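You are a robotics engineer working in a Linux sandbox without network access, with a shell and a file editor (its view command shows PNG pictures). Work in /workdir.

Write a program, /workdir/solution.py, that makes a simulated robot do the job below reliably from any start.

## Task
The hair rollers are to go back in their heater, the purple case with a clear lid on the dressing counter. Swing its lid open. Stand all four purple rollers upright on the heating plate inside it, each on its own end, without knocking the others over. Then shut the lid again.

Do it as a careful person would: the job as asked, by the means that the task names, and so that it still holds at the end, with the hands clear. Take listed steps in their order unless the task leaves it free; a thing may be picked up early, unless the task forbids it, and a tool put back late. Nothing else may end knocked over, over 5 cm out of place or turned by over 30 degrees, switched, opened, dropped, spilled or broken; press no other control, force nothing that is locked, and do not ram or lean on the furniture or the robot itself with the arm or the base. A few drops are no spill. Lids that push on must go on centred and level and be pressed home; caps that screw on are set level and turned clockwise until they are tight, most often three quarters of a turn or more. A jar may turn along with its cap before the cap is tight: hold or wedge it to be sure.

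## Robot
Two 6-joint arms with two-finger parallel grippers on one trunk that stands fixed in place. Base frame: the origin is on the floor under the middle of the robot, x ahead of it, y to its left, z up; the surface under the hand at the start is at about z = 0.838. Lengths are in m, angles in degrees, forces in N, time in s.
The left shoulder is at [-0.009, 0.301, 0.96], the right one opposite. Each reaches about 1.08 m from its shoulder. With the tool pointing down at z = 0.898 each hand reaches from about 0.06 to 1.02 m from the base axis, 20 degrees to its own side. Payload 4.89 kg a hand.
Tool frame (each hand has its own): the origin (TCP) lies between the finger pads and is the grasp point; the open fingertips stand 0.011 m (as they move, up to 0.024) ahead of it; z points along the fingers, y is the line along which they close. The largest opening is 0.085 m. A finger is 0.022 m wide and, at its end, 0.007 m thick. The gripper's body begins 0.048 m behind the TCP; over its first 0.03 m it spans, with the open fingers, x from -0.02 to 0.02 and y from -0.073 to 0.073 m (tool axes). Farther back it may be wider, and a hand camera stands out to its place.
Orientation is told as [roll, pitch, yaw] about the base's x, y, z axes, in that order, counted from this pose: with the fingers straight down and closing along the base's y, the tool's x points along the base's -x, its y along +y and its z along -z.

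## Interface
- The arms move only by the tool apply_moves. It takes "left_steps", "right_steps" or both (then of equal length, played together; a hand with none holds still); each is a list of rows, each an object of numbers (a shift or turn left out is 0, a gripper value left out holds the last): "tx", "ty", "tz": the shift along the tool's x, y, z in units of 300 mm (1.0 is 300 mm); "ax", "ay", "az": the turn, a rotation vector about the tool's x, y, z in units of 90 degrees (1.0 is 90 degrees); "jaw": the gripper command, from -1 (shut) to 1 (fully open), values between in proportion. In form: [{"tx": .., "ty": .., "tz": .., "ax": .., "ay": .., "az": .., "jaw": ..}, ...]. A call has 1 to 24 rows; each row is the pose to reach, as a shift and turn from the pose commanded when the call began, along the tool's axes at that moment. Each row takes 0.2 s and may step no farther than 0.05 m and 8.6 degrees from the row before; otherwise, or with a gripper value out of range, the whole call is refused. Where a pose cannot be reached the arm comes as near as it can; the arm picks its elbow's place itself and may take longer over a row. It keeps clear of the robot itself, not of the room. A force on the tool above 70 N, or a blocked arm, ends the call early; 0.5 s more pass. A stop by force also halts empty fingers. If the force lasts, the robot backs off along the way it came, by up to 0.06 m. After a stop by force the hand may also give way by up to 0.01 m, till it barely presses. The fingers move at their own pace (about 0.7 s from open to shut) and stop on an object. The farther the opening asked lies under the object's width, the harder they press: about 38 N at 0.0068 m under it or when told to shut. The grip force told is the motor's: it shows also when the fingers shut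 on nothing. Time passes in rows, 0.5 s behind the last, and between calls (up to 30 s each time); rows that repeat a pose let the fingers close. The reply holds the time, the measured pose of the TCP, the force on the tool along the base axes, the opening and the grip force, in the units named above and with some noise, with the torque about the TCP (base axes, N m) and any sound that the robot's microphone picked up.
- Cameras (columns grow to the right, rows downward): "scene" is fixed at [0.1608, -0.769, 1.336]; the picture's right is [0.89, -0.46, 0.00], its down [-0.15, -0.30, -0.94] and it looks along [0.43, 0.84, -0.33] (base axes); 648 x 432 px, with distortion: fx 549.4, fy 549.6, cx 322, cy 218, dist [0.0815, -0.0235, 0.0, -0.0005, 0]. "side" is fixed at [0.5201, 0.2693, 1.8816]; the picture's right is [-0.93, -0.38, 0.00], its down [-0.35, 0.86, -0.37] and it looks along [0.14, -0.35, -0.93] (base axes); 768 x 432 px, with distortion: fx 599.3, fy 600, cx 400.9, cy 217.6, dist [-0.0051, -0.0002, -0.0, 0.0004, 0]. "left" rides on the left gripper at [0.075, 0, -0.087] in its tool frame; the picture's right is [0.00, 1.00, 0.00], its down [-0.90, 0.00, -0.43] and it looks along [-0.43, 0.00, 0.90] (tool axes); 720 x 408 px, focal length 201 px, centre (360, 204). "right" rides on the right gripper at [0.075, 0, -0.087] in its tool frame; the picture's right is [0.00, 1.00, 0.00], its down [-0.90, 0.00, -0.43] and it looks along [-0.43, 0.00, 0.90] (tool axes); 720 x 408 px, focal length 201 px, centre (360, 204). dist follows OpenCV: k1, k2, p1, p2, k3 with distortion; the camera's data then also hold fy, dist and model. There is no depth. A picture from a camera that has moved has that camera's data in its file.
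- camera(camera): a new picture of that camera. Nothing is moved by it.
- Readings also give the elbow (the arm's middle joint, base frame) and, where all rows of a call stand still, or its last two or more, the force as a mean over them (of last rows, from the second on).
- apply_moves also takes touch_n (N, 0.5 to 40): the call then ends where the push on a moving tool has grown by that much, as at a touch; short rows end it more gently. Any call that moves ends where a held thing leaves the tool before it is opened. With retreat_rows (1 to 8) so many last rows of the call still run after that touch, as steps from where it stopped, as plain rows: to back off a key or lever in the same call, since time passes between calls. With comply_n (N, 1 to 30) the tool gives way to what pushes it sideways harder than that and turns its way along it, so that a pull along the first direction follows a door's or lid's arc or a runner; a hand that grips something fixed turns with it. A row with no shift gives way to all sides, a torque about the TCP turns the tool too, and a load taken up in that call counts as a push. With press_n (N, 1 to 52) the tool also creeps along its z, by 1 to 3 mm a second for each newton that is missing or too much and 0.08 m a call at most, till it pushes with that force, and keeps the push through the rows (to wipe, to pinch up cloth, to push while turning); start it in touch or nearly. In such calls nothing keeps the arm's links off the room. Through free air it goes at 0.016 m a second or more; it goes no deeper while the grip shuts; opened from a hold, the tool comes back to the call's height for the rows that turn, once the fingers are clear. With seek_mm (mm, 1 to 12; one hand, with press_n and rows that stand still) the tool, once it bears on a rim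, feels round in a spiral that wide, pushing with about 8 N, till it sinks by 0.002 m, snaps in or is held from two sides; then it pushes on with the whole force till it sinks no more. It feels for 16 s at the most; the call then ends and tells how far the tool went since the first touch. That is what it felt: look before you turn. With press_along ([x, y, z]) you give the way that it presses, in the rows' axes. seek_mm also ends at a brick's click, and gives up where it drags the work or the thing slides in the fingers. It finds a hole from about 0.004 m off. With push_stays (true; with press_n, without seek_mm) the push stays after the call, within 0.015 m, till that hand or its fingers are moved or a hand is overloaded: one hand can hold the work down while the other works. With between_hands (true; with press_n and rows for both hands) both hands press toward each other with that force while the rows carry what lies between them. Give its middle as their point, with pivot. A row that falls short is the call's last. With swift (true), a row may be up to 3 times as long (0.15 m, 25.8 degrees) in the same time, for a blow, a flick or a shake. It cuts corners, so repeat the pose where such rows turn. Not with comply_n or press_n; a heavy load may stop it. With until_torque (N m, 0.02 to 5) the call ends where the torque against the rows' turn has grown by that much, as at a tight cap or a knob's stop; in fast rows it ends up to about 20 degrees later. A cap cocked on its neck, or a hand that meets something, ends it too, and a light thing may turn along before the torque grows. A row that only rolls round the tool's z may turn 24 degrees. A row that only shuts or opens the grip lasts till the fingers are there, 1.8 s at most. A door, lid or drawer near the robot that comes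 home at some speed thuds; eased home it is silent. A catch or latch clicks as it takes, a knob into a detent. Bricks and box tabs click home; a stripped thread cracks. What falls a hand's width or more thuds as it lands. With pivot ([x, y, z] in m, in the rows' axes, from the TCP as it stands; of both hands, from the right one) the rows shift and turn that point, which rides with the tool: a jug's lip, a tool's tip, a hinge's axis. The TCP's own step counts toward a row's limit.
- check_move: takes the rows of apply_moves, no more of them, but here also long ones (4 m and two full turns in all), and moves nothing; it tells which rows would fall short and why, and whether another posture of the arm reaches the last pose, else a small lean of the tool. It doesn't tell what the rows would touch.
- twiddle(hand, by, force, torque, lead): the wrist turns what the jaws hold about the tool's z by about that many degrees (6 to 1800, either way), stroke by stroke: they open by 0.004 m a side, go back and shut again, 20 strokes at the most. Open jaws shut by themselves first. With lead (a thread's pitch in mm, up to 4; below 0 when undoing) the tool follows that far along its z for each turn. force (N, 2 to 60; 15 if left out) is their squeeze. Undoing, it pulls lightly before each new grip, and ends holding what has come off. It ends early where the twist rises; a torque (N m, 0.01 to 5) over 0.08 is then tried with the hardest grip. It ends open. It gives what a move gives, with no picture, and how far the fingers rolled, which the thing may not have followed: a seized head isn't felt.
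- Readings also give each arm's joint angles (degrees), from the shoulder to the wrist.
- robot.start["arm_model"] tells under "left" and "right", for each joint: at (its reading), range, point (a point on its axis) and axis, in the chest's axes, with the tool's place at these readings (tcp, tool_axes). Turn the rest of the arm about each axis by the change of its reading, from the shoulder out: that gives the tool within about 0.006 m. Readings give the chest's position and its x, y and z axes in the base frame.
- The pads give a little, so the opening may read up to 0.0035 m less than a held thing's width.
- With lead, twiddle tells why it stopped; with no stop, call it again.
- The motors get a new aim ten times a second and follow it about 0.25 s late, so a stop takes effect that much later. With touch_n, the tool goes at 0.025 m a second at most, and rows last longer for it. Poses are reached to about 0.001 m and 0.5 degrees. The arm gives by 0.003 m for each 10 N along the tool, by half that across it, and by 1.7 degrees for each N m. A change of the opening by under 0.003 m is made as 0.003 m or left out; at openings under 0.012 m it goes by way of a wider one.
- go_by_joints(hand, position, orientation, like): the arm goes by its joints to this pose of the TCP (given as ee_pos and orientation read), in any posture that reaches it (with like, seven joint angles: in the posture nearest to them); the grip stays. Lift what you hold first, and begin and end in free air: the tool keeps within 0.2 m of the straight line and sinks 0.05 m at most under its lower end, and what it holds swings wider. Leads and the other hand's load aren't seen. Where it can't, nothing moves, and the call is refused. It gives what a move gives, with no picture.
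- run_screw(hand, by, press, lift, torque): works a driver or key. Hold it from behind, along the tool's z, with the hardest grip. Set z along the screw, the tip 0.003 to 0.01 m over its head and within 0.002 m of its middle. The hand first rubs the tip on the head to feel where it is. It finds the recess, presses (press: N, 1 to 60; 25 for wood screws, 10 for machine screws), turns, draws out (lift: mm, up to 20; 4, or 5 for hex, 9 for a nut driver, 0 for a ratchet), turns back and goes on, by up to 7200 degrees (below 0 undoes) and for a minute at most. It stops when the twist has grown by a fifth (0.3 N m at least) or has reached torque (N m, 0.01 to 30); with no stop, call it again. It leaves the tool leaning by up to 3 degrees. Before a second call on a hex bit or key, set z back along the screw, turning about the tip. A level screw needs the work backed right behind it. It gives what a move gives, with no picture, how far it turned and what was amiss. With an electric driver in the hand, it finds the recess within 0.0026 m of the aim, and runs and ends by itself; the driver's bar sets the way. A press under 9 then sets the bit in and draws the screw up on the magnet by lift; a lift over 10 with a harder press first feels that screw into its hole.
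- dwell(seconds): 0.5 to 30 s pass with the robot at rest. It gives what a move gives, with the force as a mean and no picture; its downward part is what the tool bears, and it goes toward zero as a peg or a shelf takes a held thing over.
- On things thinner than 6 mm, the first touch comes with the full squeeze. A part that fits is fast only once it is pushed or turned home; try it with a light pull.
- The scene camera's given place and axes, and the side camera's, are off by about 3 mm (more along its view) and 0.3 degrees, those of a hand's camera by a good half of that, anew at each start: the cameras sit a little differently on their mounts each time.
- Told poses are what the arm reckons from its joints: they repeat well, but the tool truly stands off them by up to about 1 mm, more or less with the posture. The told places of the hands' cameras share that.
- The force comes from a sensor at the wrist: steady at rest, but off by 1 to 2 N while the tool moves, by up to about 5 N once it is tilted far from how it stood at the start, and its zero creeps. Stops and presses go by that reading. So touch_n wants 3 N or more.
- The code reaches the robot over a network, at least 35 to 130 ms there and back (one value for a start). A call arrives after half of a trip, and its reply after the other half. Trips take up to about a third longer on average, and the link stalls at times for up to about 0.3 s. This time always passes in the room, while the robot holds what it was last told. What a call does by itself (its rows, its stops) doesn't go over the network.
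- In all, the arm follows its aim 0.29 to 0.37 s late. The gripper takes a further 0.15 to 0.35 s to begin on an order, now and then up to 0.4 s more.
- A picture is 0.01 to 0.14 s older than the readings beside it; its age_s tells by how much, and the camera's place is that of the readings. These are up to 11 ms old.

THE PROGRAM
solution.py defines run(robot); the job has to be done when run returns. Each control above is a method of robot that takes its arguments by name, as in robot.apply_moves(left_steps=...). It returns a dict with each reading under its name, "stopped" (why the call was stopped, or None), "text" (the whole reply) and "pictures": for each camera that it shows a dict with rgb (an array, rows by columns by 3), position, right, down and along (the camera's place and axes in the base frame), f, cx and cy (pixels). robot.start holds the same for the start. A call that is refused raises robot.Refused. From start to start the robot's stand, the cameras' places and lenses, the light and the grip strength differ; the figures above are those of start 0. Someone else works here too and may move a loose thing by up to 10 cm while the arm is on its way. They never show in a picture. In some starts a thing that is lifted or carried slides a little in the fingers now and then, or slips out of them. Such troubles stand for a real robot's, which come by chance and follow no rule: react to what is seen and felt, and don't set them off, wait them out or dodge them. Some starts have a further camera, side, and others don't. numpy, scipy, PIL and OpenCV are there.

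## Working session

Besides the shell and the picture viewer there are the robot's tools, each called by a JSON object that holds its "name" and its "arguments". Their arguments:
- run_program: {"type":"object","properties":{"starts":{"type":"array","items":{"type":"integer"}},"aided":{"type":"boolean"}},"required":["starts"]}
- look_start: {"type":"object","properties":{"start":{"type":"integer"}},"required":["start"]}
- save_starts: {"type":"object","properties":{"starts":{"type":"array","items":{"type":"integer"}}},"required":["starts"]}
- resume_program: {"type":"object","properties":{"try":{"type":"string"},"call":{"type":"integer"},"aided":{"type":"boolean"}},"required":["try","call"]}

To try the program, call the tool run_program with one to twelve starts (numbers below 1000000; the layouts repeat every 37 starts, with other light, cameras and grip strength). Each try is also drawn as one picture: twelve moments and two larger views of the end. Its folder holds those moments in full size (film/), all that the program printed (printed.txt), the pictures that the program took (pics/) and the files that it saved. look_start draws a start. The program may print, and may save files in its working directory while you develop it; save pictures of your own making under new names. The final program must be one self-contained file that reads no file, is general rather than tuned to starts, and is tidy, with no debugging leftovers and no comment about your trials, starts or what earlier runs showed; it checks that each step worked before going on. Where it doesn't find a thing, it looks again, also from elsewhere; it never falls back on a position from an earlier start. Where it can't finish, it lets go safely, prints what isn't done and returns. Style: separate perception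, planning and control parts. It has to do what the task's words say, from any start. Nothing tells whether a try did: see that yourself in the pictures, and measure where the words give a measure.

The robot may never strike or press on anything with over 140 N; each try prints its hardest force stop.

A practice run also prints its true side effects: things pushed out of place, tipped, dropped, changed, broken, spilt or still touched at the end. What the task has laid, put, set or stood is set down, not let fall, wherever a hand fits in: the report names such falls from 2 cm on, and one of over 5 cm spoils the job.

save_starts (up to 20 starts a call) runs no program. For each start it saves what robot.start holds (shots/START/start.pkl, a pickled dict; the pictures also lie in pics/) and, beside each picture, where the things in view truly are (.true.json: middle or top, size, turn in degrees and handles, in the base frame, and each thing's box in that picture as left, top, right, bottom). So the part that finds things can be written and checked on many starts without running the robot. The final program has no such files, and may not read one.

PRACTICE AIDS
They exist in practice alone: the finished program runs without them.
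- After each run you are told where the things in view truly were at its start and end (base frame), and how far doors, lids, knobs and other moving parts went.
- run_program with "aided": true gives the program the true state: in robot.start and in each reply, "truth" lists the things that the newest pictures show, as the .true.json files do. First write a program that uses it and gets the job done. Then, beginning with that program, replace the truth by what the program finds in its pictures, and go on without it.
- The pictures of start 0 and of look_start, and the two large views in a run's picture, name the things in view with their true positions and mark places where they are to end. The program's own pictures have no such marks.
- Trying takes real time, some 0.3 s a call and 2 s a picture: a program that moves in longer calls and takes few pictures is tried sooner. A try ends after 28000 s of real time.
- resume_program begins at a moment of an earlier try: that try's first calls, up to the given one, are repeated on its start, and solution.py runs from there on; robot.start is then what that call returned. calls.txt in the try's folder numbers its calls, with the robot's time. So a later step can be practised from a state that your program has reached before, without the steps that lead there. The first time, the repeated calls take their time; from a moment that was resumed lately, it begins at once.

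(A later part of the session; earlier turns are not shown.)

```bash
cd /workdir; cat > tools_list.py <<'E'
import pickle,json,glob,os,sys
import numpy as np
for n in sorted(int(x) for x in os.listdir('shots')):
    s=pickle.load(open(f'shots/{n}/start.pkl','rb'))
    th={}
    for f in glob.glob(f'shots/{n}/pics/*.true.json'):
        for t in json.load(open(f))['things']:
            th[(t['name'],tuple(t.get('centre',t.get('top'))))]=t
    print('==',n,list(s['pictures']),s['left_ee_pos'],s['right_ee_pos'],s['chest position'], s['pictures']['scene']['position'])
    for (nm,c),t in sorted(th.items()):
        if nm=='heated roller': print('   R',c,t['size'],t['tilt'],t['foot_top_z'])
        elif 'lid' in nm and 'roller' in nm: print('   LID',c,t['handles'],t['axis'],t['pivot'],t['now'],t['shut_open'])
        elif 'plate' in nm: print('   PL',c,t['size'],t['yaw'])
        else: print('   ',nm,c)
E
python3 tools_list.py
```

```text
== 0 ['scene', 'right', 'left', 'side'] [0.3805, 0.0807, 1.2969] [0.4352, -0.1886, 1.2274] [0.0, -0.0, 0.9601] [ 0.1608 -0.769   1.336 ]
   R (0.455, -0.199, 0.87) [0.03, 0.03, 0.064] 0 [0.838, 0.902]
   R (0.515, -0.119, 0.87) [0.03, 0.03, 0.064] 0 [0.838, 0.902]
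   R (0.515, -0.019, 0.87) [0.03, 0.03, 0.064] 0 [0.838, 0.902]
   R (0.515, 0.081, 0.87) [0.03, 0.03, 0.064] 0 [0.838, 0.902]
   LID (0.849, -0.07, 0.952) [[0.77, -0.07, 0.918]] [0.0, 1.0, 0.0] [0.922, -0.07, 0.914] -0.0 [0.0, 105.0]
   PL (0.85, -0.07, 0.873) [0.216, 0.11] -90.0
    silver bangle (0.63, -0.17, 0.842)
    steamer nozzle (0.746, -0.35, 1.003)
== 1 ['scene', 'right', 'left', 'side'] [0.4444, 0.1669, 1.2509] [0.4424, -0.172, 1.2162] [0.0001, -0.0001, 0.96] [ 0.1604 -0.6769  1.354 ]
    UV steriliser lid (0.649, 0.32, 0.905)
    UV steriliser start button (0.593, 0.25, 0.868)
    dental retainer (0.691, -0.136, 0.844)
    facial steamer power button (0.771, -0.25, 0.928)
   R (0.455, -0.099, 0.87) [0.03, 0.03, 0.064] 0 [0.838, 0.902]
   R (0.515, -0.019, 0.87) [0.03, 0.03, 0.064] 0 [0.838, 0.902]
   R (0.515, 0.081, 0.87) [0.03, 0.03, 0.064] 0 [0.838, 0.902]
   R (0.515, 0.181, 0.87) [0.03, 0.03, 0.064] 0 [0.838, 0.902]
   LID (0.849, 0.03, 0.952) [[0.77, 0.03, 0.918]] [0.0, 1.0, 0.0] [0.922, 0.03, 0.914] -0.0 [0.0, 105.0]
   PL (0.85, 0.03, 0.873) [0.216, 0.11] -90.0
    silver bangle (0.63, -0.07, 0.842)
    steamer nozzle (0.746, -0.25, 1.003)
== 2 ['scene', 'right', 'left', 'side'] [0.4293, 0.2036, 1.2434] [0.4359, -0.1871, 1.2362] [0.0, -0.0, 0.9601] [ 0.1193 -0.6606  1.3783]
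    UV steriliser (0.65, 0.27, 0.868)
    UV steriliser lid (0.649, 0.27, 0.905)
    UV steriliser start button (0.593, 0.2, 0.868)
   R (0.455, -0.149, 0.87) [0.03, 0.03, 0.064] 0 [0.838, 0.902]
   R (0.515, -0.069, 0.87) [0.03, 0.03, 0.064] 0 [0.838, 0.902]
   R (0.515, 0.031, 0.87) [0.03, 0.03, 0.064] 0 [0.838, 0.902]
   R (0.515, 0.131, 0.87) [0.03, 0.03, 0.064] 0 [0.838, 0.902]
   LID (0.849, -0.02, 0.952) [[0.77, -0.02, 0.918]] [0.0, 1.0, 0.0] [0.922, -0.02, 0.914] -0.0 [0.0, 105.0]
   PL (0.85, -0.02, 0.873) [0.216, 0.11] -90.0
    silver bangle (0.63, -0.12, 0.842)
    steamer nozzle (0.746, -0.3, 1.003)
== 3 ['scene', 'right', 'left', 'side'] [0.3659, 0.1289, 1.2936] [0.4939, -0.2654, 1.2015] [-0.0001, 0.0001, 0.96] [0.1002 0.6638 1.2244]
    dental retainer (0.641, -0.186, 0.844)
    facial steamer (0.795, -0.3, 0.933)
    facial steamer power button (0.72, -0.3, 0.928)
   R (0.405, -0.149, 0.87) [0.03, 0.03, 0.064] 0 [0.838, 0.902]
   R (0.465, -0.069, 0.87) [0.03, 0.03, 0.064] 0 [0.838, 0.902]
   R (0.465, 0.031, 0.87) [0.03, 0.03, 0.064] 0 [0.838, 0.902]
   R (0.465, 0.131, 0.87) [0.03, 0.03, 0.064] 0 [0.838, 0.902]
   LID (0.799, -0.02, 0.952) [[0.72, -0.02, 0.918]] [0.0, 1.0, 0.0] [0.872, -0.02, 0.914] -0.0 [0.0, 105.0]
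    heated roller set switch (0.726, -0.095, 0.873)
   PL (0.8, -0.02, 0.873) [0.216, 0.11] -90.0
    silver bangle (0.58, -0.12, 0.842)
    spectacles (0.63, -0.4, 0.848)
    steamer nozzle (0.696, -0.3, 1.003)
    styling mousse can (0.914, -0.232, 1.337)
    wax pot's bail (0.575, -0.53, 0.899)
== 4 ['scene', 'right', 'left', 'side'] [0.3763, 0.0947, 1.2678] [0.4369, -0.1845, 1.2293] [-0.0, 0.0002, 0.9599] [ 0.1722 -0.7717  1.3222]
   R (0.455, -0.199, 0.87) [0.03, 0.03, 0.064] 0 [0.838, 0.902]
   R (0.515, -0.119, 0.87) [0.03, 0.03, 0.064] 0 [0.838, 0.902]
   R (0.515, -0.019, 0.87) [0.03, 0.03, 0.064] 0 [0.838, 0.902]
   R (0.515, 0.081, 0.87) [0.03, 0.03, 0.064] 0 [0.838, 0.902]
   LID (0.849, -0.07, 0.952) [[0.77, -0.07, 0.918]] [0.0, 1.0, 0.0] [0.922, -0.07, 0.914] -0.0 [0.0, 105.0]
   PL (0.85, -0.07, 0.873) [0.216, 0.11] -90.0
    silver bangle (0.63, -0.17, 0.842)
    steamer nozzle (0.746, -0.35, 1.003)
== 5 ['scene', 'right', 'left', 'side'] [0.4798, 0.2899, 1.2596] [0.3609, -0.142, 1.2718] [-0.0002, 0.0001, 0.9601] [0.654  0.8659 1.4194]
    UV steriliser (0.65, 0.32, 0.868)
    UV steriliser lid (0.649, 0.32, 0.905)
    UV steriliser start button (0.593, 0.25, 0.868)
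   R (0.455, -0.099, 0.87) [0.03, 0.03, 0.064] 0 [0.838, 0.902]
   R (0.515, -0.019, 0.87) [0.03, 0.03, 0.064] 0 [0.838, 0.902]
   R (0.515, 0.081, 0.87) [0.03, 0.03, 0.064] 0 [0.838, 0.902]
   R (0.515, 0.181, 0.87) [0.03, 0.03, 0.064] 0 [0.838, 0.902]
   LID (0.849, 0.03, 0.952) [[0.77, 0.03, 0.918]] [0.0, 1.0, 0.0] [0.922, 0.03, 0.914] -0.0 [0.0, 105.0]
   PL (0.85, 0.03, 0.873) [0.216, 0.11] -90.0
== 6 ['scene', 'right', 'left', 'side'] [0.3628, 0.1374, 1.2626] [0.4487, -0.1533, 1.2435] [0.0001, 0.0002, 0.9599] [ 0.4076 -1.1721  1.3544]
   R (0.455, -0.149, 0.87) [0.03, 0.03, 0.064] 0 [0.838, 0.902]
   R (0.515, -0.069, 0.87) [0.03, 0.03, 0.064] 0 [0.838, 0.902]
   R (0.515, 0.031, 0.87) [0.03, 0.03, 0.064] 0 [0.838, 0.902]
   R (0.515, 0.131, 0.87) [0.03, 0.03, 0.064] 0 [0.838, 0.902]
   LID (0.849, -0.02, 0.952) [[0.77, -0.02, 0.918]] [0.0, 1.0, 0.0] [0.922, -0.02, 0.914] -0.0 [0.0, 105.0]
   PL (0.85, -0.02, 0.873) [0.216, 0.11] -90.0
    silver bangle (0.63, -0.12, 0.842)
    steamer nozzle (0.746, -0.3, 1.003)
== 7 ['scene', 'right', 'left', 'side'] [0.3707, 0.1119, 1.2811] [0.3617, -0.1405, 1.2786] [-0.0001, -0.0002, 0.9601] [ 0.8327 -0.7356  1.4094]
   R (0.405, -0.149, 0.87) [0.03, 0.03, 0.064] 0 [0.838, 0.902]
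   R (0.465, -0.069, 0.87) [0.03, 0.03, 0.064] 0 [0.838, 0.902]
   R (0.465, 0.031, 0.87) [0.03, 0.03, 0.064] 0 [0.838, 0.902]
   R (0.465, 0.131, 0.87) [0.03, 0.03, 0.064] 0 [0.838, 0.902]
   LID (0.799, -0.02, 0.952) [[0.72, -0.02, 0.918]] [0.0, 1.0, 0.0] [0.872, -0.02, 0.914] -0.0 [0.0, 105.0]
   PL (0.8, -0.02, 0.873) [0.216, 0.11] -90.0
== 8 ['scene', 'right', 'left', 'side'] [0.3782, 0.0878, 1.2681] [0.4182, -0.2244, 1.2805] [-0.0002, 0.0001, 0.9598] [ 0.8297 -0.818   1.3801]
   R (0.455, -0.199, 0.87) [0.03, 0.03, 0.064] 0 [0.838, 0.902]
   R (0.515, -0.119, 0.87) [0.03, 0.03, 0.064] 0 [0.838, 0.902]
   R (0.515, -0.019, 0.87) [0.03, 0.03, 0.064] 0 [0.838, 0.902]
   R (0.515, 0.081, 0.87) [0.03, 0.03, 0.064] 0 [0.838, 0.902]
   LID (0.849, -0.07, 0.952) [[0.77, -0.07, 0.918]] [0.0, 1.0, 0.0] [0.922, -0.07, 0.914] -0.0 [0.0, 105.0]
   PL (0.85, -0.07, 0.873) [0.216, 0.11] -90.0
    steamer nozzle (0.746, -0.35, 1.003)
== 9 ['scene', 'right', 'left', 'side'] [0.5063, 0.2396, 1.235] [0.3663, -0.1287, 1.2841] [0.0001, 0.0, 0.96] [ 0.3009 -0.7014  1.3918]
    UV steriliser (0.65, 0.32, 0.868)
    UV steriliser lid (0.649, 0.32, 0.905)
    UV steriliser start button (0.594, 0.25, 0.868)
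   R (0.455, -0.099, 0.87) [0.03, 0.03, 0.064] 0 [0.838, 0.902]
   R (0.515, -0.019, 0.87) [0.03, 0.03, 0.064] 0 [0.838, 0.902]
   R (0.515, 0.081, 0.87) [0.03, 0.03, 0.064] 0 [0.838, 0.902]
   R (0.515, 0.181, 0.87) [0.03, 0.03, 0.064] 0 [0.838, 0.902]
   LID (0.849, 0.03, 0.952) [[0.77, 0.03, 0.918]] [0.0, 1.0, 0.0] [0.922, 0.03, 0.914] -0.0 [0.0, 105.0]
    make-up brush (0.674, 0.165, 0.849)
   PL (0.85, 0.03, 0.873) [0.216, 0.11] -90.0
    ultrasonic cleaner lid (0.839, 0.34, 0.96)
    ultrasonic cleaner start button (0.764, 0.315, 0.881)
== 10 ['scene', 'right', 'left', 'side'] [0.3702, 0.1169, 1.2752] [0.4906, -0.2717, 1.2334] [0.0001, 0.0, 0.9599] [0.2671 0.6773 1.3447]
    dental retainer (0.691, -0.186, 0.844)
    facial steamer power button (0.77, -0.3, 0.928)
   R (0.455, -0.149, 0.87) [0.03, 0.03, 0.064] 0 [0.838, 0.902]
   R (0.515, -0.069, 0.87) [0.03, 0.03, 0.064] 0 [0.838, 0.902]
   R (0.515, 0.031, 0.87) [0.03, 0.03, 0.064] 0 [0.838, 0.902]
   R (0.515, 0.131, 0.87) [0.03, 0.03, 0.064] 0 [0.838, 0.902]
   LID (0.849, -0.02, 0.952) [[0.77, -0.02, 0.918]] [0.0, 1.0, 0.0] [0.922, -0.02, 0.914] -0.0 [0.0, 105.0]
   PL (0.85, -0.02, 0.873) [0.216, 0.11] -90.0
    silver bangle (0.63, -0.12, 0.842)
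    spectacles (0.68, -0.4, 0.848)
    steamer nozzle (0.746, -0.3, 1.003)
    wax pot's bail (0.625, -0.53, 0.899)
== 11 ['scene', 'right', 'left', 'side'] [0.3589, 0.1461, 1.2869] [0.3586, -0.1469, 1.2827] [-0.0001, -0.0001, 0.96] [0.3551 0.8224 1.2177]
   R (0.405, -0.149, 0.87) [0.03, 0.03, 0.064] 0 [0.838, 0.902]
   R (0.465, -0.069, 0.87) [0.03, 0.03, 0.064] 0 [0.838, 0.902]
   R (0.465, 0.031, 0.87) [0.03, 0.03, 0.064] 0 [0.838, 0.902]
   R (0.465, 0.131, 0.87) [0.03, 0.03, 0.064] 0 [0.838, 0.902]
   LID (0.799, -0.02, 0.952) [[0.72, -0.02, 0.918]] [0.0, 1.0, 0.0] [0.872, -0.02, 0.914] -0.0 [0.0, 105.0]
   PL (0.8, -0.02, 0.873) [0.216, 0.11] -90.0
== 12 ['scene', 'right', 'left', 'side'] [0.4631, 0.1016, 1.176] [0.4372, -0.1847, 1.2361] [0.0001, 0.0001, 0.9601] [0.6283 0.7867 1.2385]
    UV steriliser (0.65, 0.22, 0.868)
    UV steriliser lid (0.649, 0.22, 0.905)
    UV steriliser start button (0.593, 0.15, 0.868)
   R (0.455, -0.199, 0.87) [0.03, 0.03, 0.064] 0 [0.838, 0.902]
   R (0.515, -0.119, 0.87) [0.03, 0.03, 0.064] 0 [0.838, 0.902]
   R (0.515, -0.019, 0.87) [0.03, 0.03, 0.064] 0 [0.838, 0.902]
   R (0.515, 0.081, 0.87) [0.03, 0.03, 0.064] 0 [0.838, 0.902]
   LID (0.849, -0.07, 0.952) [[0.77, -0.07, 0.918]] [0.0, 1.0, 0.0] [0.922, -0.07, 0.914] -0.0 [0.0, 105.0]
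    make-up brush (0.674, 0.065, 0.849)
   PL (0.85, -0.07, 0.873) [0.216, 0.11] -90.0
    silver bangle (0.63, -0.17, 0.842)
    steamer nozzle (0.746, -0.35, 1.003)
    ultrasonic cleaner start button (0.764, 0.215, 0.881)
== 13 ['scene', 'right', 'left', 'side'] [0.4828, 0.285, 1.1963] [0.4456, -0.1636, 1.2245] [-0.0001, 0.0001, 0.9598] [ 0.2622 -0.7012  1.3371]
    UV steriliser (0.65, 0.32, 0.868)
    UV steriliser lid (0.649, 0.32, 0.905)
    UV steriliser start button (0.593, 0.25, 0.868)
    facial steamer power button (0.771, -0.25, 0.928)
   R (0.455, -0.099, 0.87) [0.03, 0.03, 0.064] 0 [0.838, 0.902]
   R (0.515, -0.019, 0.87) [0.03, 0.03, 0.064] 0 [0.838, 0.902]
   R (0.515, 0.081, 0.87) [0.03, 0.03, 0.064] 0 [0.838, 0.902]
   R (0.515, 0.181, 0.87) [0.03, 0.03, 0.064] 0 [0.838, 0.902]
   LID (0.849, 0.03, 0.952) [[0.77, 0.03, 0.918]] [0.0, 1.0, 0.0] [0.922, 0.03, 0.914] -0.0 [0.0, 105.0]
    make-up brush (0.674, 0.165, 0.849)
   PL (0.85, 0.03, 0.873) [0.216, 0.11] -90.0
    silver bangle (0.63, -0.07, 0.842)
    steamer nozzle (0.746, -0.25, 1.003)
    ultrasonic cleaner lid (0.839, 0.34, 0.96)
    ultrasonic cleaner start button (0.764, 0.315, 0.881)
== 14 ['scene', 'right', 'left', 'side'] [0.3681, 0.1227, 1.2491] [0.3661, -0.1278, 1.2669] [-0.0, 0.0001, 0.9599] [ 0.4458 -0.8372  1.2571]
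    UV steriliser start button (0.594, 0.2, 0.868)
   R (0.455, -0.149, 0.87) [0.03, 0.03, 0.064] 0 [0.838, 0.902]
   R (0.515, -0.069, 0.87) [0.03, 0.03, 0.064] 0 [0.838, 0.902]
   R (0.515, 0.031, 0.87) [0.03, 0.03, 0.064] 0 [0.838, 0.902]
   R (0.515, 0.131, 0.87) [0.03, 0.03, 0.064] 0 [0.838, 0.902]
   LID (0.849, -0.02, 0.952) [[0.77, -0.02, 0.918]] [0.0, 1.0, 0.0] [0.922, -0.02, 0.914] -0.0 [0.0, 105.0]
   PL (0.85, -0.02, 0.873) [0.216, 0.11] -90.0
== 15 ['scene', 'right', 'left', 'side'] [0.4462, 0.1613, 1.2034] [0.4969, -0.2598, 1.227] [-0.0, -0.0001, 0.9599] [0.1561 0.6675 1.3399]
    UV steriliser (0.6, 0.27, 0.868)
    UV steriliser lid (0.599, 0.27, 0.905)
    UV steriliser start button (0.544, 0.2, 0.868)
    dental retainer (0.641, -0.186, 0.844)
    facial steamer power button (0.72, -0.3, 0.928)
   R (0.405, -0.149, 0.87) [0.03, 0.03, 0.064] 0 [0.838, 0.902]
   R (0.465, -0.069, 0.87) [0.03, 0.03, 0.064] 0 [0.838, 0.902]
   R (0.465, 0.031, 0.87) [0.03, 0.03, 0.064] 0 [0.838, 0.902]
   R (0.465, 0.131, 0.87) [0.03, 0.03, 0.064] 0 [0.838, 0.902]
   LID (0.799, -0.02, 0.952) [[0.72, -0.02, 0.918]] [0.0, 1.0, 0.0] [0.872, -0.02, 0.914] -0.0 [0.0, 105.0]
    make-up brush (0.624, 0.115, 0.849)
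   PL (0.8, -0.02, 0.873) [0.216, 0.11] -90.0
    silver bangle (0.58, -0.12, 0.842)
    spectacles (0.63, -0.4, 0.848)
    steamer nozzle (0.696, -0.3, 1.003)
    styling mousse can (0.914, -0.232, 1.337)
== 16 ['scene', 'right', 'left', 'side'] [0.3709, 0.1143, 1.2524] [0.496, -0.2612, 1.2128] [0.0001, -0.0001, 0.9599] [ 0.3705 -0.8815  1.2577]
    UV steriliser start button (0.594, 0.15, 0.868)
    dental retainer (0.691, -0.236, 0.844)
    facial steamer power button (0.77, -0.35, 0.928)
   R (0.455, -0.199, 0.87) [0.03, 0.03, 0.064] 0 [0.838, 0.902]
   R (0.515, -0.119, 0.87) [0.03, 0.03, 0.064] 0 [0.838, 0.902]
   R (0.515, -0.019, 0.87) [0.03, 0.03, 0.064] 0 [0.838, 0.902]
   R (0.515, 0.081, 0.87) [0.03, 0.03, 0.064] 0 [0.838, 0.902]
   LID (0.849, -0.07, 0.952) [[0.77, -0.07, 0.918]] [0.0, 1.0, 0.0] [0.922, -0.07, 0.914] -0.0 [0.0, 105.0]
   PL (0.85, -0.07, 0.873) [0.216, 0.11] -90.0
    silver bangle (0.63, -0.17, 0.842)
    spectacles (0.68, -0.45, 0.848)
    steamer nozzle (0.746, -0.35, 1.003)
== 17 ['scene', 'right', 'left', 'side'] [0.3499, 0.1679, 1.2899] [0.3605, -0.1439, 1.2987] [0.0002, -0.0001, 0.9599] [ 0.6151 -0.7742  1.3914]
   R (0.455, -0.099, 0.87) [0.03, 0.03, 0.064] 0 [0.838, 0.902]
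   R (0.515, -0.019, 0.87) [0.03, 0.03, 0.064] 0 [0.838, 0.902]
   R (0.515, 0.081, 0.87) [0.03, 0.03, 0.064] 0 [0.838, 0.902]
   R (0.515, 0.181, 0.87) [0.03, 0.03, 0.064] 0 [0.838, 0.902]
   LID (0.849, 0.03, 0.952) [[0.77, 0.03, 0.918]] [0.0, 1.0, 0.0] [0.922, 0.03, 0.914] -0.0 [0.0, 105.0]
   PL (0.85, 0.03, 0.873) [0.216, 0.11] -90.0
== 18 ['scene', 'right', 'left', 'side'] [0.4354, 0.1887, 1.2331] [0.5049, -0.2432, 1.2218] [-0.0002, 0.0001, 0.96] [0.2359 0.7338 1.2607]
    UV steriliser (0.65, 0.27, 0.868)
    UV steriliser lid (0.649, 0.27, 0.905)
    UV steriliser start button (0.594, 0.2, 0.868)
    dental retainer (0.691, -0.186, 0.844)
    facial steamer power button (0.77, -0.3, 0.928)
   R (0.455, -0.149, 0.87) [0.03, 0.03, 0.064] 0 [0.838, 0.902]
   R (0.515, -0.069, 0.87) [0.03, 0.03, 0.064] 0 [0.838, 0.902]
   R (0.515, 0.031, 0.87) [0.03, 0.03, 0.064] 0 [0.838, 0.902]
   R (0.515, 0.131, 0.87) [0.03, 0.03, 0.064] 0 [0.838, 0.902]
   LID (0.849, -0.02, 0.952) [[0.77, -0.02, 0.918]] [0.0, 1.0, 0.0] [0.922, -0.02, 0.914] -0.0 [0.0, 105.0]
   PL (0.85, -0.02, 0.873) [0.216, 0.11] -90.0
    silver bangle (0.63, -0.12, 0.842)
    spectacles (0.68, -0.4, 0.848)
    steamer nozzle (0.746, -0.3, 1.003)
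    wax pot's bail (0.625, -0.53, 0.899)
== 19 ['scene', 'right', 'left', 'side'] [0.3678, 0.1234, 1.2921] [0.492, -0.2696, 1.2261] [-0.0001, -0.0001, 0.9601] [0.0561 0.6103 1.3085]
    dental retainer (0.641, -0.186, 0.844)
    facial steamer (0.795, -0.3, 0.933)
    facial steamer power button (0.72, -0.3, 0.928)
   R (0.405, -0.149, 0.87) [0.03, 0.03, 0.064] 0 [0.838, 0.902]
   R (0.465, -0.069, 0.87) [0.03, 0.03, 0.064] 0 [0.838, 0.902]
   R (0.465, 0.031, 0.87) [0.03, 0.03, 0.064] 0 [0.838, 0.902]
   R (0.465, 0.131, 0.87) [0.03, 0.03, 0.064] 0 [0.838, 0.902]
   LID (0.799, -0.02, 0.952) [[0.72, -0.02, 0.918]] [0.0, 1.0, 0.0] [0.872, -0.02, 0.914] -0.0 [0.0, 105.0]
   PL (0.8, -0.02, 0.873) [0.216, 0.11] -90.0
    silver bangle (0.58, -0.12, 0.842)
    spectacles (0.63, -0.4, 0.848)
    steamer nozzle (0.696, -0.3, 1.003)
    styling mousse can (0.914, -0.232, 1.337)
    wax pot's bail (0.575, -0.53, 0.899)
== 20 ['scene', 'right', 'left', 'side'] [0.3731, 0.1065, 1.2359] [0.3566, -0.1529, 1.2922] [0.0, -0.0, 0.9601] [0.2358 0.7016 1.3239]
    UV steriliser lid (0.649, 0.22, 0.905)
    UV steriliser start button (0.593, 0.15, 0.868)
   R (0.455, -0.199, 0.87) [0.03, 0.03, 0.064] 0 [0.838, 0.902]
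   R (0.515, -0.119, 0.87) [0.03, 0.03, 0.064] 0 [0.838, 0.902]
   R (0.515, -0.019, 0.87) [0.03, 0.03, 0.064] 0 [0.838, 0.902]
   R (0.515, 0.081, 0.87) [0.03, 0.03, 0.064] 0 [0.838, 0.902]
   LID (0.849, -0.07, 0.952) [[0.77, -0.07, 0.918]] [0.0, 1.0, 0.0] [0.922, -0.07, 0.914] -0.0 [0.0, 105.0]
   PL (0.85, -0.07, 0.873) [0.216, 0.11] -90.0
== 21 ['scene', 'right', 'left', 'side'] [0.4986, 0.2566, 1.2415] [0.5259, -0.1934, 1.1989] [-0.0, -0.0, 0.9599] [ 0.2659 -0.6987  1.3956]
    UV steriliser (0.65, 0.32, 0.868)
    UV steriliser lid (0.649, 0.32, 0.905)
    UV steriliser start button (0.594, 0.25, 0.868)
    dental retainer (0.691, -0.136, 0.844)
    facial steamer (0.845, -0.25, 0.933)
    facial steamer power button (0.77, -0.25, 0.928)
   R (0.455, -0.099, 0.87) [0.03, 0.03, 0.064] 0 [0.838, 0.902]
   R (0.515, -0.019, 0.87) [0.03, 0.03, 0.064] 0 [0.838, 0.902]
   R (0.515, 0.081, 0.87) [0.03, 0.03, 0.064] 0 [0.838, 0.902]
   R (0.515, 0.181, 0.87) [0.03, 0.03, 0.064] 0 [0.838, 0.902]
   LID (0.849, 0.03, 0.952) [[0.77, 0.03, 0.918]] [0.0, 1.0, 0.0] [0.922, 0.03, 0.914] -0.0 [0.0, 105.0]
   PL (0.85, 0.03, 0.873) [0.216, 0.11] -90.0
    silver bangle (0.63, -0.07, 0.842)
    spectacles (0.68, -0.35, 0.848)
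    steamer nozzle (0.746, -0.25, 1.003)
    wax pot's bail (0.625, -0.48, 0.899)
== 22 ['scene', 'right', 'left', 'side'] [0.3728, 0.1077, 1.2413] [0.3428, -0.1818, 1.2921] [-0.0002, 0.0, 0.9601] [ 0.8577 -0.7849  1.3387]
    UV steriliser start button (0.593, 0.2, 0.868)
   R (0.455, -0.149, 0.87) [0.03, 0.03, 0.064] 0 [0.838, 0.902]
   R (0.515, -0.069, 0.87) [0.03, 0.03, 0.064] 0 [0.838, 0.902]
   R (0.515, 0.031, 0.87) [0.03, 0.03, 0.064] 0 [0.838, 0.902]
   R (0.515, 0.131, 0.87) [0.03, 0.03, 0.064] 0 [0.838, 0.902]
   LID (0.849, -0.02, 0.952) [[0.77, -0.02, 0.918]] [0.0, 1.0, 0.0] [0.922, -0.02, 0.914] -0.0 [0.0, 105.0]
   PL (0.85, -0.02, 0.873) [0.216, 0.11] -90.0
== 23 ['scene', 'right', 'left', 'side'] [0.5132, 0.2257, 1.197] [0.3559, -0.1541, 1.2791] [0.0001, -0.0001, 0.9601] [ 0.4427 -0.82    1.2428]
    UV steriliser (0.6, 0.27, 0.868)
    UV steriliser lid (0.599, 0.27, 0.905)
    UV steriliser start button (0.543, 0.2, 0.868)
    dry shampoo can (0.915, 0.113, 1.322)
    hand wash bottle (0.939, 0.285, 1.325)
   R (0.405, -0.149, 0.87) [0.03, 0.03, 0.064] 0 [0.838, 0.902]
   R (0.465, -0.069, 0.87) [0.03, 0.03, 0.064] 0 [0.838, 0.902]
   R (0.465, 0.031, 0.87) [0.03, 0.03, 0.064] 0 [0.838, 0.902]
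   R (0.465, 0.131, 0.87) [0.03, 0.03, 0.064] 0 [0.838, 0.902]
   LID (0.799, -0.02, 0.952) [[0.72, -0.02, 0.918]] [0.0, 1.0, 0.0] [0.872, -0.02, 0.914] -0.0 [0.0, 105.0]
    make-up brush (0.624, 0.115, 0.849)
   PL (0.8, -0.02, 0.873) [0.216, 0.11] -90.0
    shower gel bottle (0.92, 0.186, 1.341)
    ultrasonic cleaner (0.79, 0.29, 0.895)
    ultrasonic cleaner lid (0.789, 0.29, 0.96)
    ultrasonic cleaner start button (0.714, 0.265, 0.881)
== 24 ['scene', 'right', 'left', 'side'] [0.4893, 0.273, 1.2122] [0.4537, -0.1395, 1.2046] [0.0002, 0.0001, 0.96] [-0.0245  0.6257  1.3599]
    UV steriliser (0.65, 0.32, 0.868)
    UV steriliser lid (0.649, 0.32, 0.905)
    UV steriliser start button (0.593, 0.25, 0.868)
    dental retainer (0.691, -0.136, 0.844)
    facial steamer power button (0.771, -0.25, 0.928)
   R (0.455, -0.099, 0.87) [0.03, 0.03, 0.064] 0 [0.838, 0.902]
   R (0.515, -0.019, 0.87) [0.03, 0.03, 0.064] 0 [0.838, 0.902]
   R (0.515, 0.081, 0.87) [0.03, 0.03, 0.064] 0 [0.838, 0.902]
   R (0.515, 0.181, 0.87) [0.03, 0.03, 0.064] 0 [0.838, 0.902]
   LID (0.849, 0.03, 0.952) [[0.77, 0.03, 0.918]] [0.0, 1.0, 0.0] [0.922, 0.03, 0.914] -0.0 [0.0, 105.0]
    make-up brush (0.674, 0.165, 0.849)
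   PL (0.85, 0.03, 0.873) [0.216, 0.11] -90.0
    silver bangle (0.63, -0.07, 0.842)
    steamer nozzle (0.746, -0.25, 1.003)
    ultrasonic cleaner lid (0.839, 0.34, 0.96)
    ultrasonic cleaner start button (0.764, 0.315, 0.881)
== 25 ['scene', 'right', 'left', 'side'] [0.3733, 0.1061, 1.3013] [0.3663, -0.1271, 1.286] [-0.0001, -0.0, 0.96] [0.034  0.9991 1.4932]
   R (0.455, -0.149, 0.87) [0.03, 0.03, 0.064] 0 [0.838, 0.902]
   R (0.515, -0.069, 0.87) [0.03, 0.03, 0.064] 0 [0.838, 0.902]
   R (0.515, 0.031, 0.87) [0.03, 0.03, 0.064] 0 [0.838, 0.902]
   R (0.515, 0.131, 0.87) [0.03, 0.03, 0.064] 0 [0.838, 0.902]
   LID (0.849, -0.02, 0.952) [[0.77, -0.02, 0.918]] [0.0, 1.0, 0.0] [0.922, -0.02, 0.914] -0.0 [0.0, 105.0]
   PL (0.85, -0.02, 0.873) [0.216, 0.11] -90.0
== 26 ['scene', 'right', 'left', 'side'] [0.5115, 0.229, 1.201] [0.4232, -0.2141, 1.2788] [0.0001, 0.0, 0.9598] [0.1036 0.7078 1.355 ]
    UV steriliser (0.6, 0.27, 0.868)
    UV steriliser lid (0.599, 0.27, 0.905)
    UV steriliser start button (0.544, 0.2, 0.868)
    dry shampoo can (0.915, 0.113, 1.322)
   R (0.405, -0.149, 0.87) [0.03, 0.03, 0.064] 0 [0.838, 0.902]
   R (0.465, -0.069, 0.87) [0.03, 0.03, 0.064] 0 [0.838, 0.902]
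   R (0.465, 0.031, 0.87) [0.03, 0.03, 0.064] 0 [0.838, 0.902]
   R (0.465, 0.131, 0.87) [0.03, 0.03, 0.064] 0 [0.838, 0.902]
   LID (0.799, -0.02, 0.952) [[0.72, -0.02, 0.918]] [0.0, 1.0, 0.0] [0.872, -0.02, 0.914] -0.0 [0.0, 105.0]
    make-up brush (0.624, 0.115, 0.849)
   PL (0.8, -0.02, 0.873) [0.216, 0.11] -90.0
    steamer nozzle (0.696, -0.3, 1.003)
    ultrasonic cleaner (0.79, 0.29, 0.895)
    ultrasonic cleaner lid (0.789, 0.29, 0.96)
    ultrasonic cleaner start button (0.714, 0.265, 0.881)
== 27 ['scene', 'right', 'left', 'side'] [0.3705, 0.1142, 1.3019] [0.4273, -0.2052, 1.2446] [0.0, 0.0002, 0.9599] [0.4182 0.7443 1.4226]
   R (0.455, -0.149, 0.87) [0.03, 0.03, 0.064] 0 [0.838, 0.902]
   R (0.515, -0.069, 0.87) [0.03, 0.03, 0.064] 0 [0.838, 0.902]
   R (0.515, 0.031, 0.87) [0.03, 0.03, 0.064] 0 [0.838, 0.902]
   R (0.515, 0.131, 0.87) [0.03, 0.03, 0.064] 0 [0.838, 0.902]
   LID (0.849, -0.02, 0.952) [[0.77, -0.02, 0.918]] [0.0, 1.0, 0.0] [0.922, -0.02, 0.914] -0.0 [0.0, 105.0]
   PL (0.85, -0.02, 0.873) [0.216, 0.11] -90.0
    steamer nozzle (0.746, -0.3, 1.003)
== 28 ['scene', 'right', 'left', 'side'] [0.3629, 0.1352, 1.3044] [0.3431, -0.1821, 1.3042] [0.0001, 0.0, 0.9599] [ 0.5803 -0.8075  1.4265]
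   R (0.405, -0.149, 0.87) [0.03, 0.03, 0.064] 0 [0.838, 0.902]
   R (0.465, -0.069, 0.87) [0.03, 0.03, 0.064] 0 [0.838, 0.902]
   R (0.465, 0.031, 0.87) [0.03, 0.03, 0.064] 0 [0.838, 0.902]
   R (0.465, 0.131, 0.87) [0.03, 0.03, 0.064] 0 [0.838, 0.902]
   LID (0.799, -0.02, 0.952) [[0.72, -0.02, 0.918]] [0.0, 1.0, 0.0] [0.872, -0.02, 0.914] -0.0 [0.0, 105.0]
   PL (0.8, -0.02, 0.873) [0.216, 0.11] -90.0
== 29 ['scene', 'right', 'left', 'side'] [0.4468, 0.1613, 1.2094] [0.3656, -0.1303, 1.2638] [0.0, 0.0001, 0.96] [ 0.5195 -0.8123  1.3551]
    UV steriliser (0.65, 0.27, 0.868)
    UV steriliser lid (0.649, 0.27, 0.905)
    UV steriliser start button (0.593, 0.2, 0.868)
   R (0.455, -0.149, 0.87) [0.03, 0.03, 0.064] 0 [0.838, 0.902]
   R (0.515, -0.069, 0.87) [0.03, 0.03, 0.064] 0 [0.838, 0.902]
   R (0.515, 0.031, 0.87) [0.03, 0.03, 0.064] 0 [0.838, 0.902]
   R (0.515, 0.131, 0.87) [0.03, 0.03, 0.064] 0 [0.838, 0.902]
   LID (0.849, -0.02, 0.952) [[0.77, -0.02, 0.918]] [0.0, 1.0, 0.0] [0.922, -0.02, 0.914] -0.0 [0.0, 105.0]
    make-up brush (0.674, 0.115, 0.849)
   PL (0.85, -0.02, 0.873) [0.216, 0.11] -90.0
== 30 ['scene', 'right', 'left', 'side'] [0.3649, 0.1342, 1.2576] [0.3549, -0.1558, 1.2806] [-0.0001, -0.0, 0.9602] [0.1589 0.7266 1.327 ]
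    UV steriliser lid (0.599, 0.27, 0.905)
    UV steriliser start button (0.543, 0.2, 0.868)
   R (0.405, -0.149, 0.87) [0.03, 0.03, 0.064] 0 [0.838, 0.902]
   R (0.465, -0.069, 0.87) [0.03, 0.03, 0.064] 0 [0.838, 0.902]
   R (0.465, 0.031, 0.87) [0.03, 0.03, 0.064] 0 [0.838, 0.902]
   R (0.465, 0.131, 0.87) [0.03, 0.03, 0.064] 0 [0.838, 0.902]
   LID (0.799, -0.02, 0.952) [[0.72, -0.02, 0.918]] [0.0, 1.0, 0.0] [0.872, -0.02, 0.914] -0.0 [0.0, 105.0]
   PL (0.8, -0.02, 0.873) [0.216, 0.11] -90.0
== 31 ['scene', 'right', 'left', 'side'] [0.3657, 0.13, 1.2731] [0.3592, -0.1453, 1.2928] [-0.0001, -0.0001, 0.96] [0.554  1.1456 1.4459]
   R (0.455, -0.149, 0.87) [0.03, 0.03, 0.064] 0 [0.838, 0.902]
   R (0.515, -0.069, 0.87) [0.03, 0.03, 0.064] 0 [0.838, 0.902]
   R (0.515, 0.031, 0.87) [0.03, 0.03, 0.064] 0 [0.838, 0.902]
   R (0.515, 0.131, 0.87) [0.03, 0.03, 0.064] 0 [0.838, 0.902]
   LID (0.849, -0.02, 0.952) [[0.77, -0.02, 0.918]] [0.0, 1.0, 0.0] [0.922, -0.02, 0.914] -0.0 [0.0, 105.0]
   PL (0.85, -0.02, 0.873) [0.216, 0.11] -90.0
== 32 ['scene', 'right', 'left', 'side'] [0.4541, 0.1379, 1.1955] [0.3585, -0.1479, 1.2977] [0.0, 0.0001, 0.96] [0.357  0.8186 1.26  ]
    UV steriliser (0.6, 0.27, 0.868)
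    UV steriliser lid (0.599, 0.27, 0.905)
    UV steriliser start button (0.543, 0.2, 0.868)
   R (0.405, -0.149, 0.87) [0.03, 0.03, 0.064] 0 [0.838, 0.902]
   R (0.465, -0.069, 0.87) [0.03, 0.03, 0.064] 0 [0.838, 0.902]
   R (0.465, 0.031, 0.87) [0.03, 0.03, 0.064] 0 [0.838, 0.902]
   R (0.465, 0.131, 0.87) [0.03, 0.03, 0.064] 0 [0.838, 0.902]
   LID (0.799, -0.02, 0.952) [[0.72, -0.02, 0.918]] [0.0, 1.0, 0.0] [0.872, -0.02, 0.914] -0.0 [0.0, 105.0]
    make-up brush (0.624, 0.115, 0.849)
   PL (0.8, -0.02, 0.873) [0.216, 0.11] -90.0
    ultrasonic cleaner lid (0.789, 0.29, 0.96)
    ultrasonic cleaner start button (0.714, 0.265, 0.881)
== 33 ['scene', 'right', 'left', 'side'] [0.4507, 0.148, 1.2175] [0.4145, -0.2312, 1.2674] [-0.0001, 0.0001, 0.9599] [ 0.1512 -0.7319  1.3336]
    UV steriliser (0.65, 0.27, 0.868)
    UV steriliser lid (0.649, 0.27, 0.905)
    UV steriliser start button (0.594, 0.2, 0.868)
   R (0.455, -0.149, 0.87) [0.03, 0.03, 0.064] 0 [0.838, 0.902]
   R (0.515, -0.069, 0.87) [0.03, 0.03, 0.064] 0 [0.838, 0.902]
   R (0.515, 0.031, 0.87) [0.03, 0.03, 0.064] 0 [0.838, 0.902]
   R (0.515, 0.131, 0.87) [0.03, 0.03, 0.064] 0 [0.838, 0.902]
   LID (0.849, -0.02, 0.952) [[0.77, -0.02, 0.918]] [0.0, 1.0, 0.0] [0.922, -0.02, 0.914] -0.0 [0.0, 105.0]
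    make-up brush (0.674, 0.115, 0.849)
   PL (0.85, -0.02, 0.873) [0.216, 0.11] -90.0
    steamer nozzle (0.746, -0.3, 1.003)
== 34 ['scene', 'right', 'left', 'side'] [0.431, 0.1982, 1.2537] [0.5114, -0.2296, 1.2059] [0.0, -0.0001, 0.9599] [0.0883 1.0433 1.4539]
    UV steriliser lid (0.599, 0.27, 0.905)
    UV steriliser start button (0.544, 0.2, 0.868)
    dental retainer (0.641, -0.186, 0.844)
    facial steamer (0.795, -0.3, 0.933)
    facial steamer power button (0.72, -0.3, 0.928)
   R (0.405, -0.149, 0.87) [0.03, 0.03, 0.064] 0 [0.838, 0.902]
   R (0.465, -0.069, 0.87) [0.03, 0.03, 0.064] 0 [0.838, 0.902]
   R (0.465, 0.031, 0.87) [0.03, 0.03, 0.064] 0 [0.838, 0.902]
   R (0.465, 0.131, 0.87) [0.03, 0.03, 0.064] 0 [0.838, 0.902]
   LID (0.799, -0.02, 0.952) [[0.72, -0.02, 0.918]] [0.0, 1.0, 0.0] [0.872, -0.02, 0.914] -0.0 [0.0, 105.0]
    heated roller set switch (0.726, -0.095, 0.873)
   PL (0.8, -0.02, 0.873) [0.216, 0.11] -90.0
    silver bangle (0.58, -0.12, 0.842)
    spectacles (0.63, -0.4, 0.848)
    steamer nozzle (0.696, -0.3, 1.003)
    styling mousse can (0.914, -0.232, 1.337)
== 35 ['scene', 'right', 'left', 'side'] [0.5138, 0.2244, 1.2118] [0.3607, -0.142, 1.3032] [-0.0002, 0.0001, 0.9599] [ 0.0847 -0.6572  1.411 ]
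    UV steriliser (0.6, 0.27, 0.868)
    UV steriliser lid (0.599, 0.27, 0.905)
    UV steriliser start button (0.543, 0.2, 0.868)
    dry shampoo can (0.915, 0.113, 1.322)
    hand wash bottle (0.939, 0.285, 1.325)
   R (0.405, -0.149, 0.87) [0.03, 0.03, 0.064] 0 [0.838, 0.902]
   R (0.465, -0.069, 0.87) [0.03, 0.03, 0.064] 0 [0.838, 0.902]
   R (0.465, 0.031, 0.87) [0.03, 0.03, 0.064] 0 [0.838, 0.902]
   R (0.465, 0.131, 0.87) [0.03, 0.03, 0.064] 0 [0.838, 0.902]
   LID (0.799, -0.02, 0.952) [[0.72, -0.02, 0.918]] [0.0, 1.0, 0.0] [0.872, -0.02, 0.914] -0.0 [0.0, 105.0]
    make-up brush (0.624, 0.115, 0.849)
   PL (0.8, -0.02, 0.873) [0.216, 0.11] -90.0
    shower gel bottle (0.92, 0.186, 1.341)
    ultrasonic cleaner (0.79, 0.29, 0.895)
    ultrasonic cleaner lid (0.789, 0.29, 0.96)
    ultrasonic cleaner start button (0.714, 0.265, 0.881)
== 36 ['scene', 'right', 'left', 'side'] [0.4304, 0.1978, 1.2437] [0.5462, -0.2809, 1.2055] [-0.0001, -0.0, 0.96] [0.0178 0.6308 1.1972]
    UV steriliser lid (0.599, 0.27, 0.905)
    UV steriliser start button (0.544, 0.2, 0.868)
    dental retainer (0.641, -0.186, 0.844)
    facial steamer (0.795, -0.3, 0.933)
    facial steamer power button (0.72, -0.3, 0.928)
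   R (0.405, -0.149, 0.87) [0.03, 0.03, 0.064] 0 [0.838, 0.902]
   R (0.465, -0.069, 0.87) [0.03, 0.03, 0.064] 0 [0.838, 0.902]
   R (0.465, 0.031, 0.87) [0.03, 0.03, 0.064] 0 [0.838, 0.902]
   R (0.465, 0.131, 0.87) [0.03, 0.03, 0.064] 0 [0.838, 0.902]
   LID (0.799, -0.02, 0.952) [[0.72, -0.02, 0.918]] [0.0, 1.0, 0.0] [0.872, -0.02, 0.914] -0.0 [0.0, 105.0]
   PL (0.8, -0.02, 0.873) [0.216, 0.11] -90.0
    silver bangle (0.58, -0.12, 0.842)
    spectacles (0.63, -0.4, 0.848)
    steamer nozzle (0.696, -0.3, 1.003)
    styling mousse can (0.914, -0.232, 1.337)
    wax pot's bail (0.575, -0.53, 0.899)
```

```bash
cd /workdir; mkdir -p v; cat > mont.py <<'E'
import pickle,json,glob,os,sys,cv2
import numpy as np
def tile(ims,cols,w,h):
    ims=[cv2.resize(i,(w,h),interpolation=cv2.INTER_CUBIC) for i in ims]
    while len(ims)%cols: ims.append(np.zeros((h,w,3),np.uint8))
    return np.vstack([np.hstack(ims[i:i+cols]) for i in range(0,len(ims),cols)])
if __name__=='__main__':
    ims=[]
    for n in [3,5,7,8,9,12,14,16,17,23,28,29]:
        s=pickle.load(open(f'shots/{n}/start.pkl','rb'))
        im=s['pictures']['scene']['rgb'][:,:,::-1].copy()
        cv2.putText(im,str(n),(5,25),0,1,(0,255,0),2)
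        ims.append(im)
    cv2.imwrite('v/scenes.png',tile(ims,3,648,432))
E
python3 mont.py
```

```text
(no output)
```

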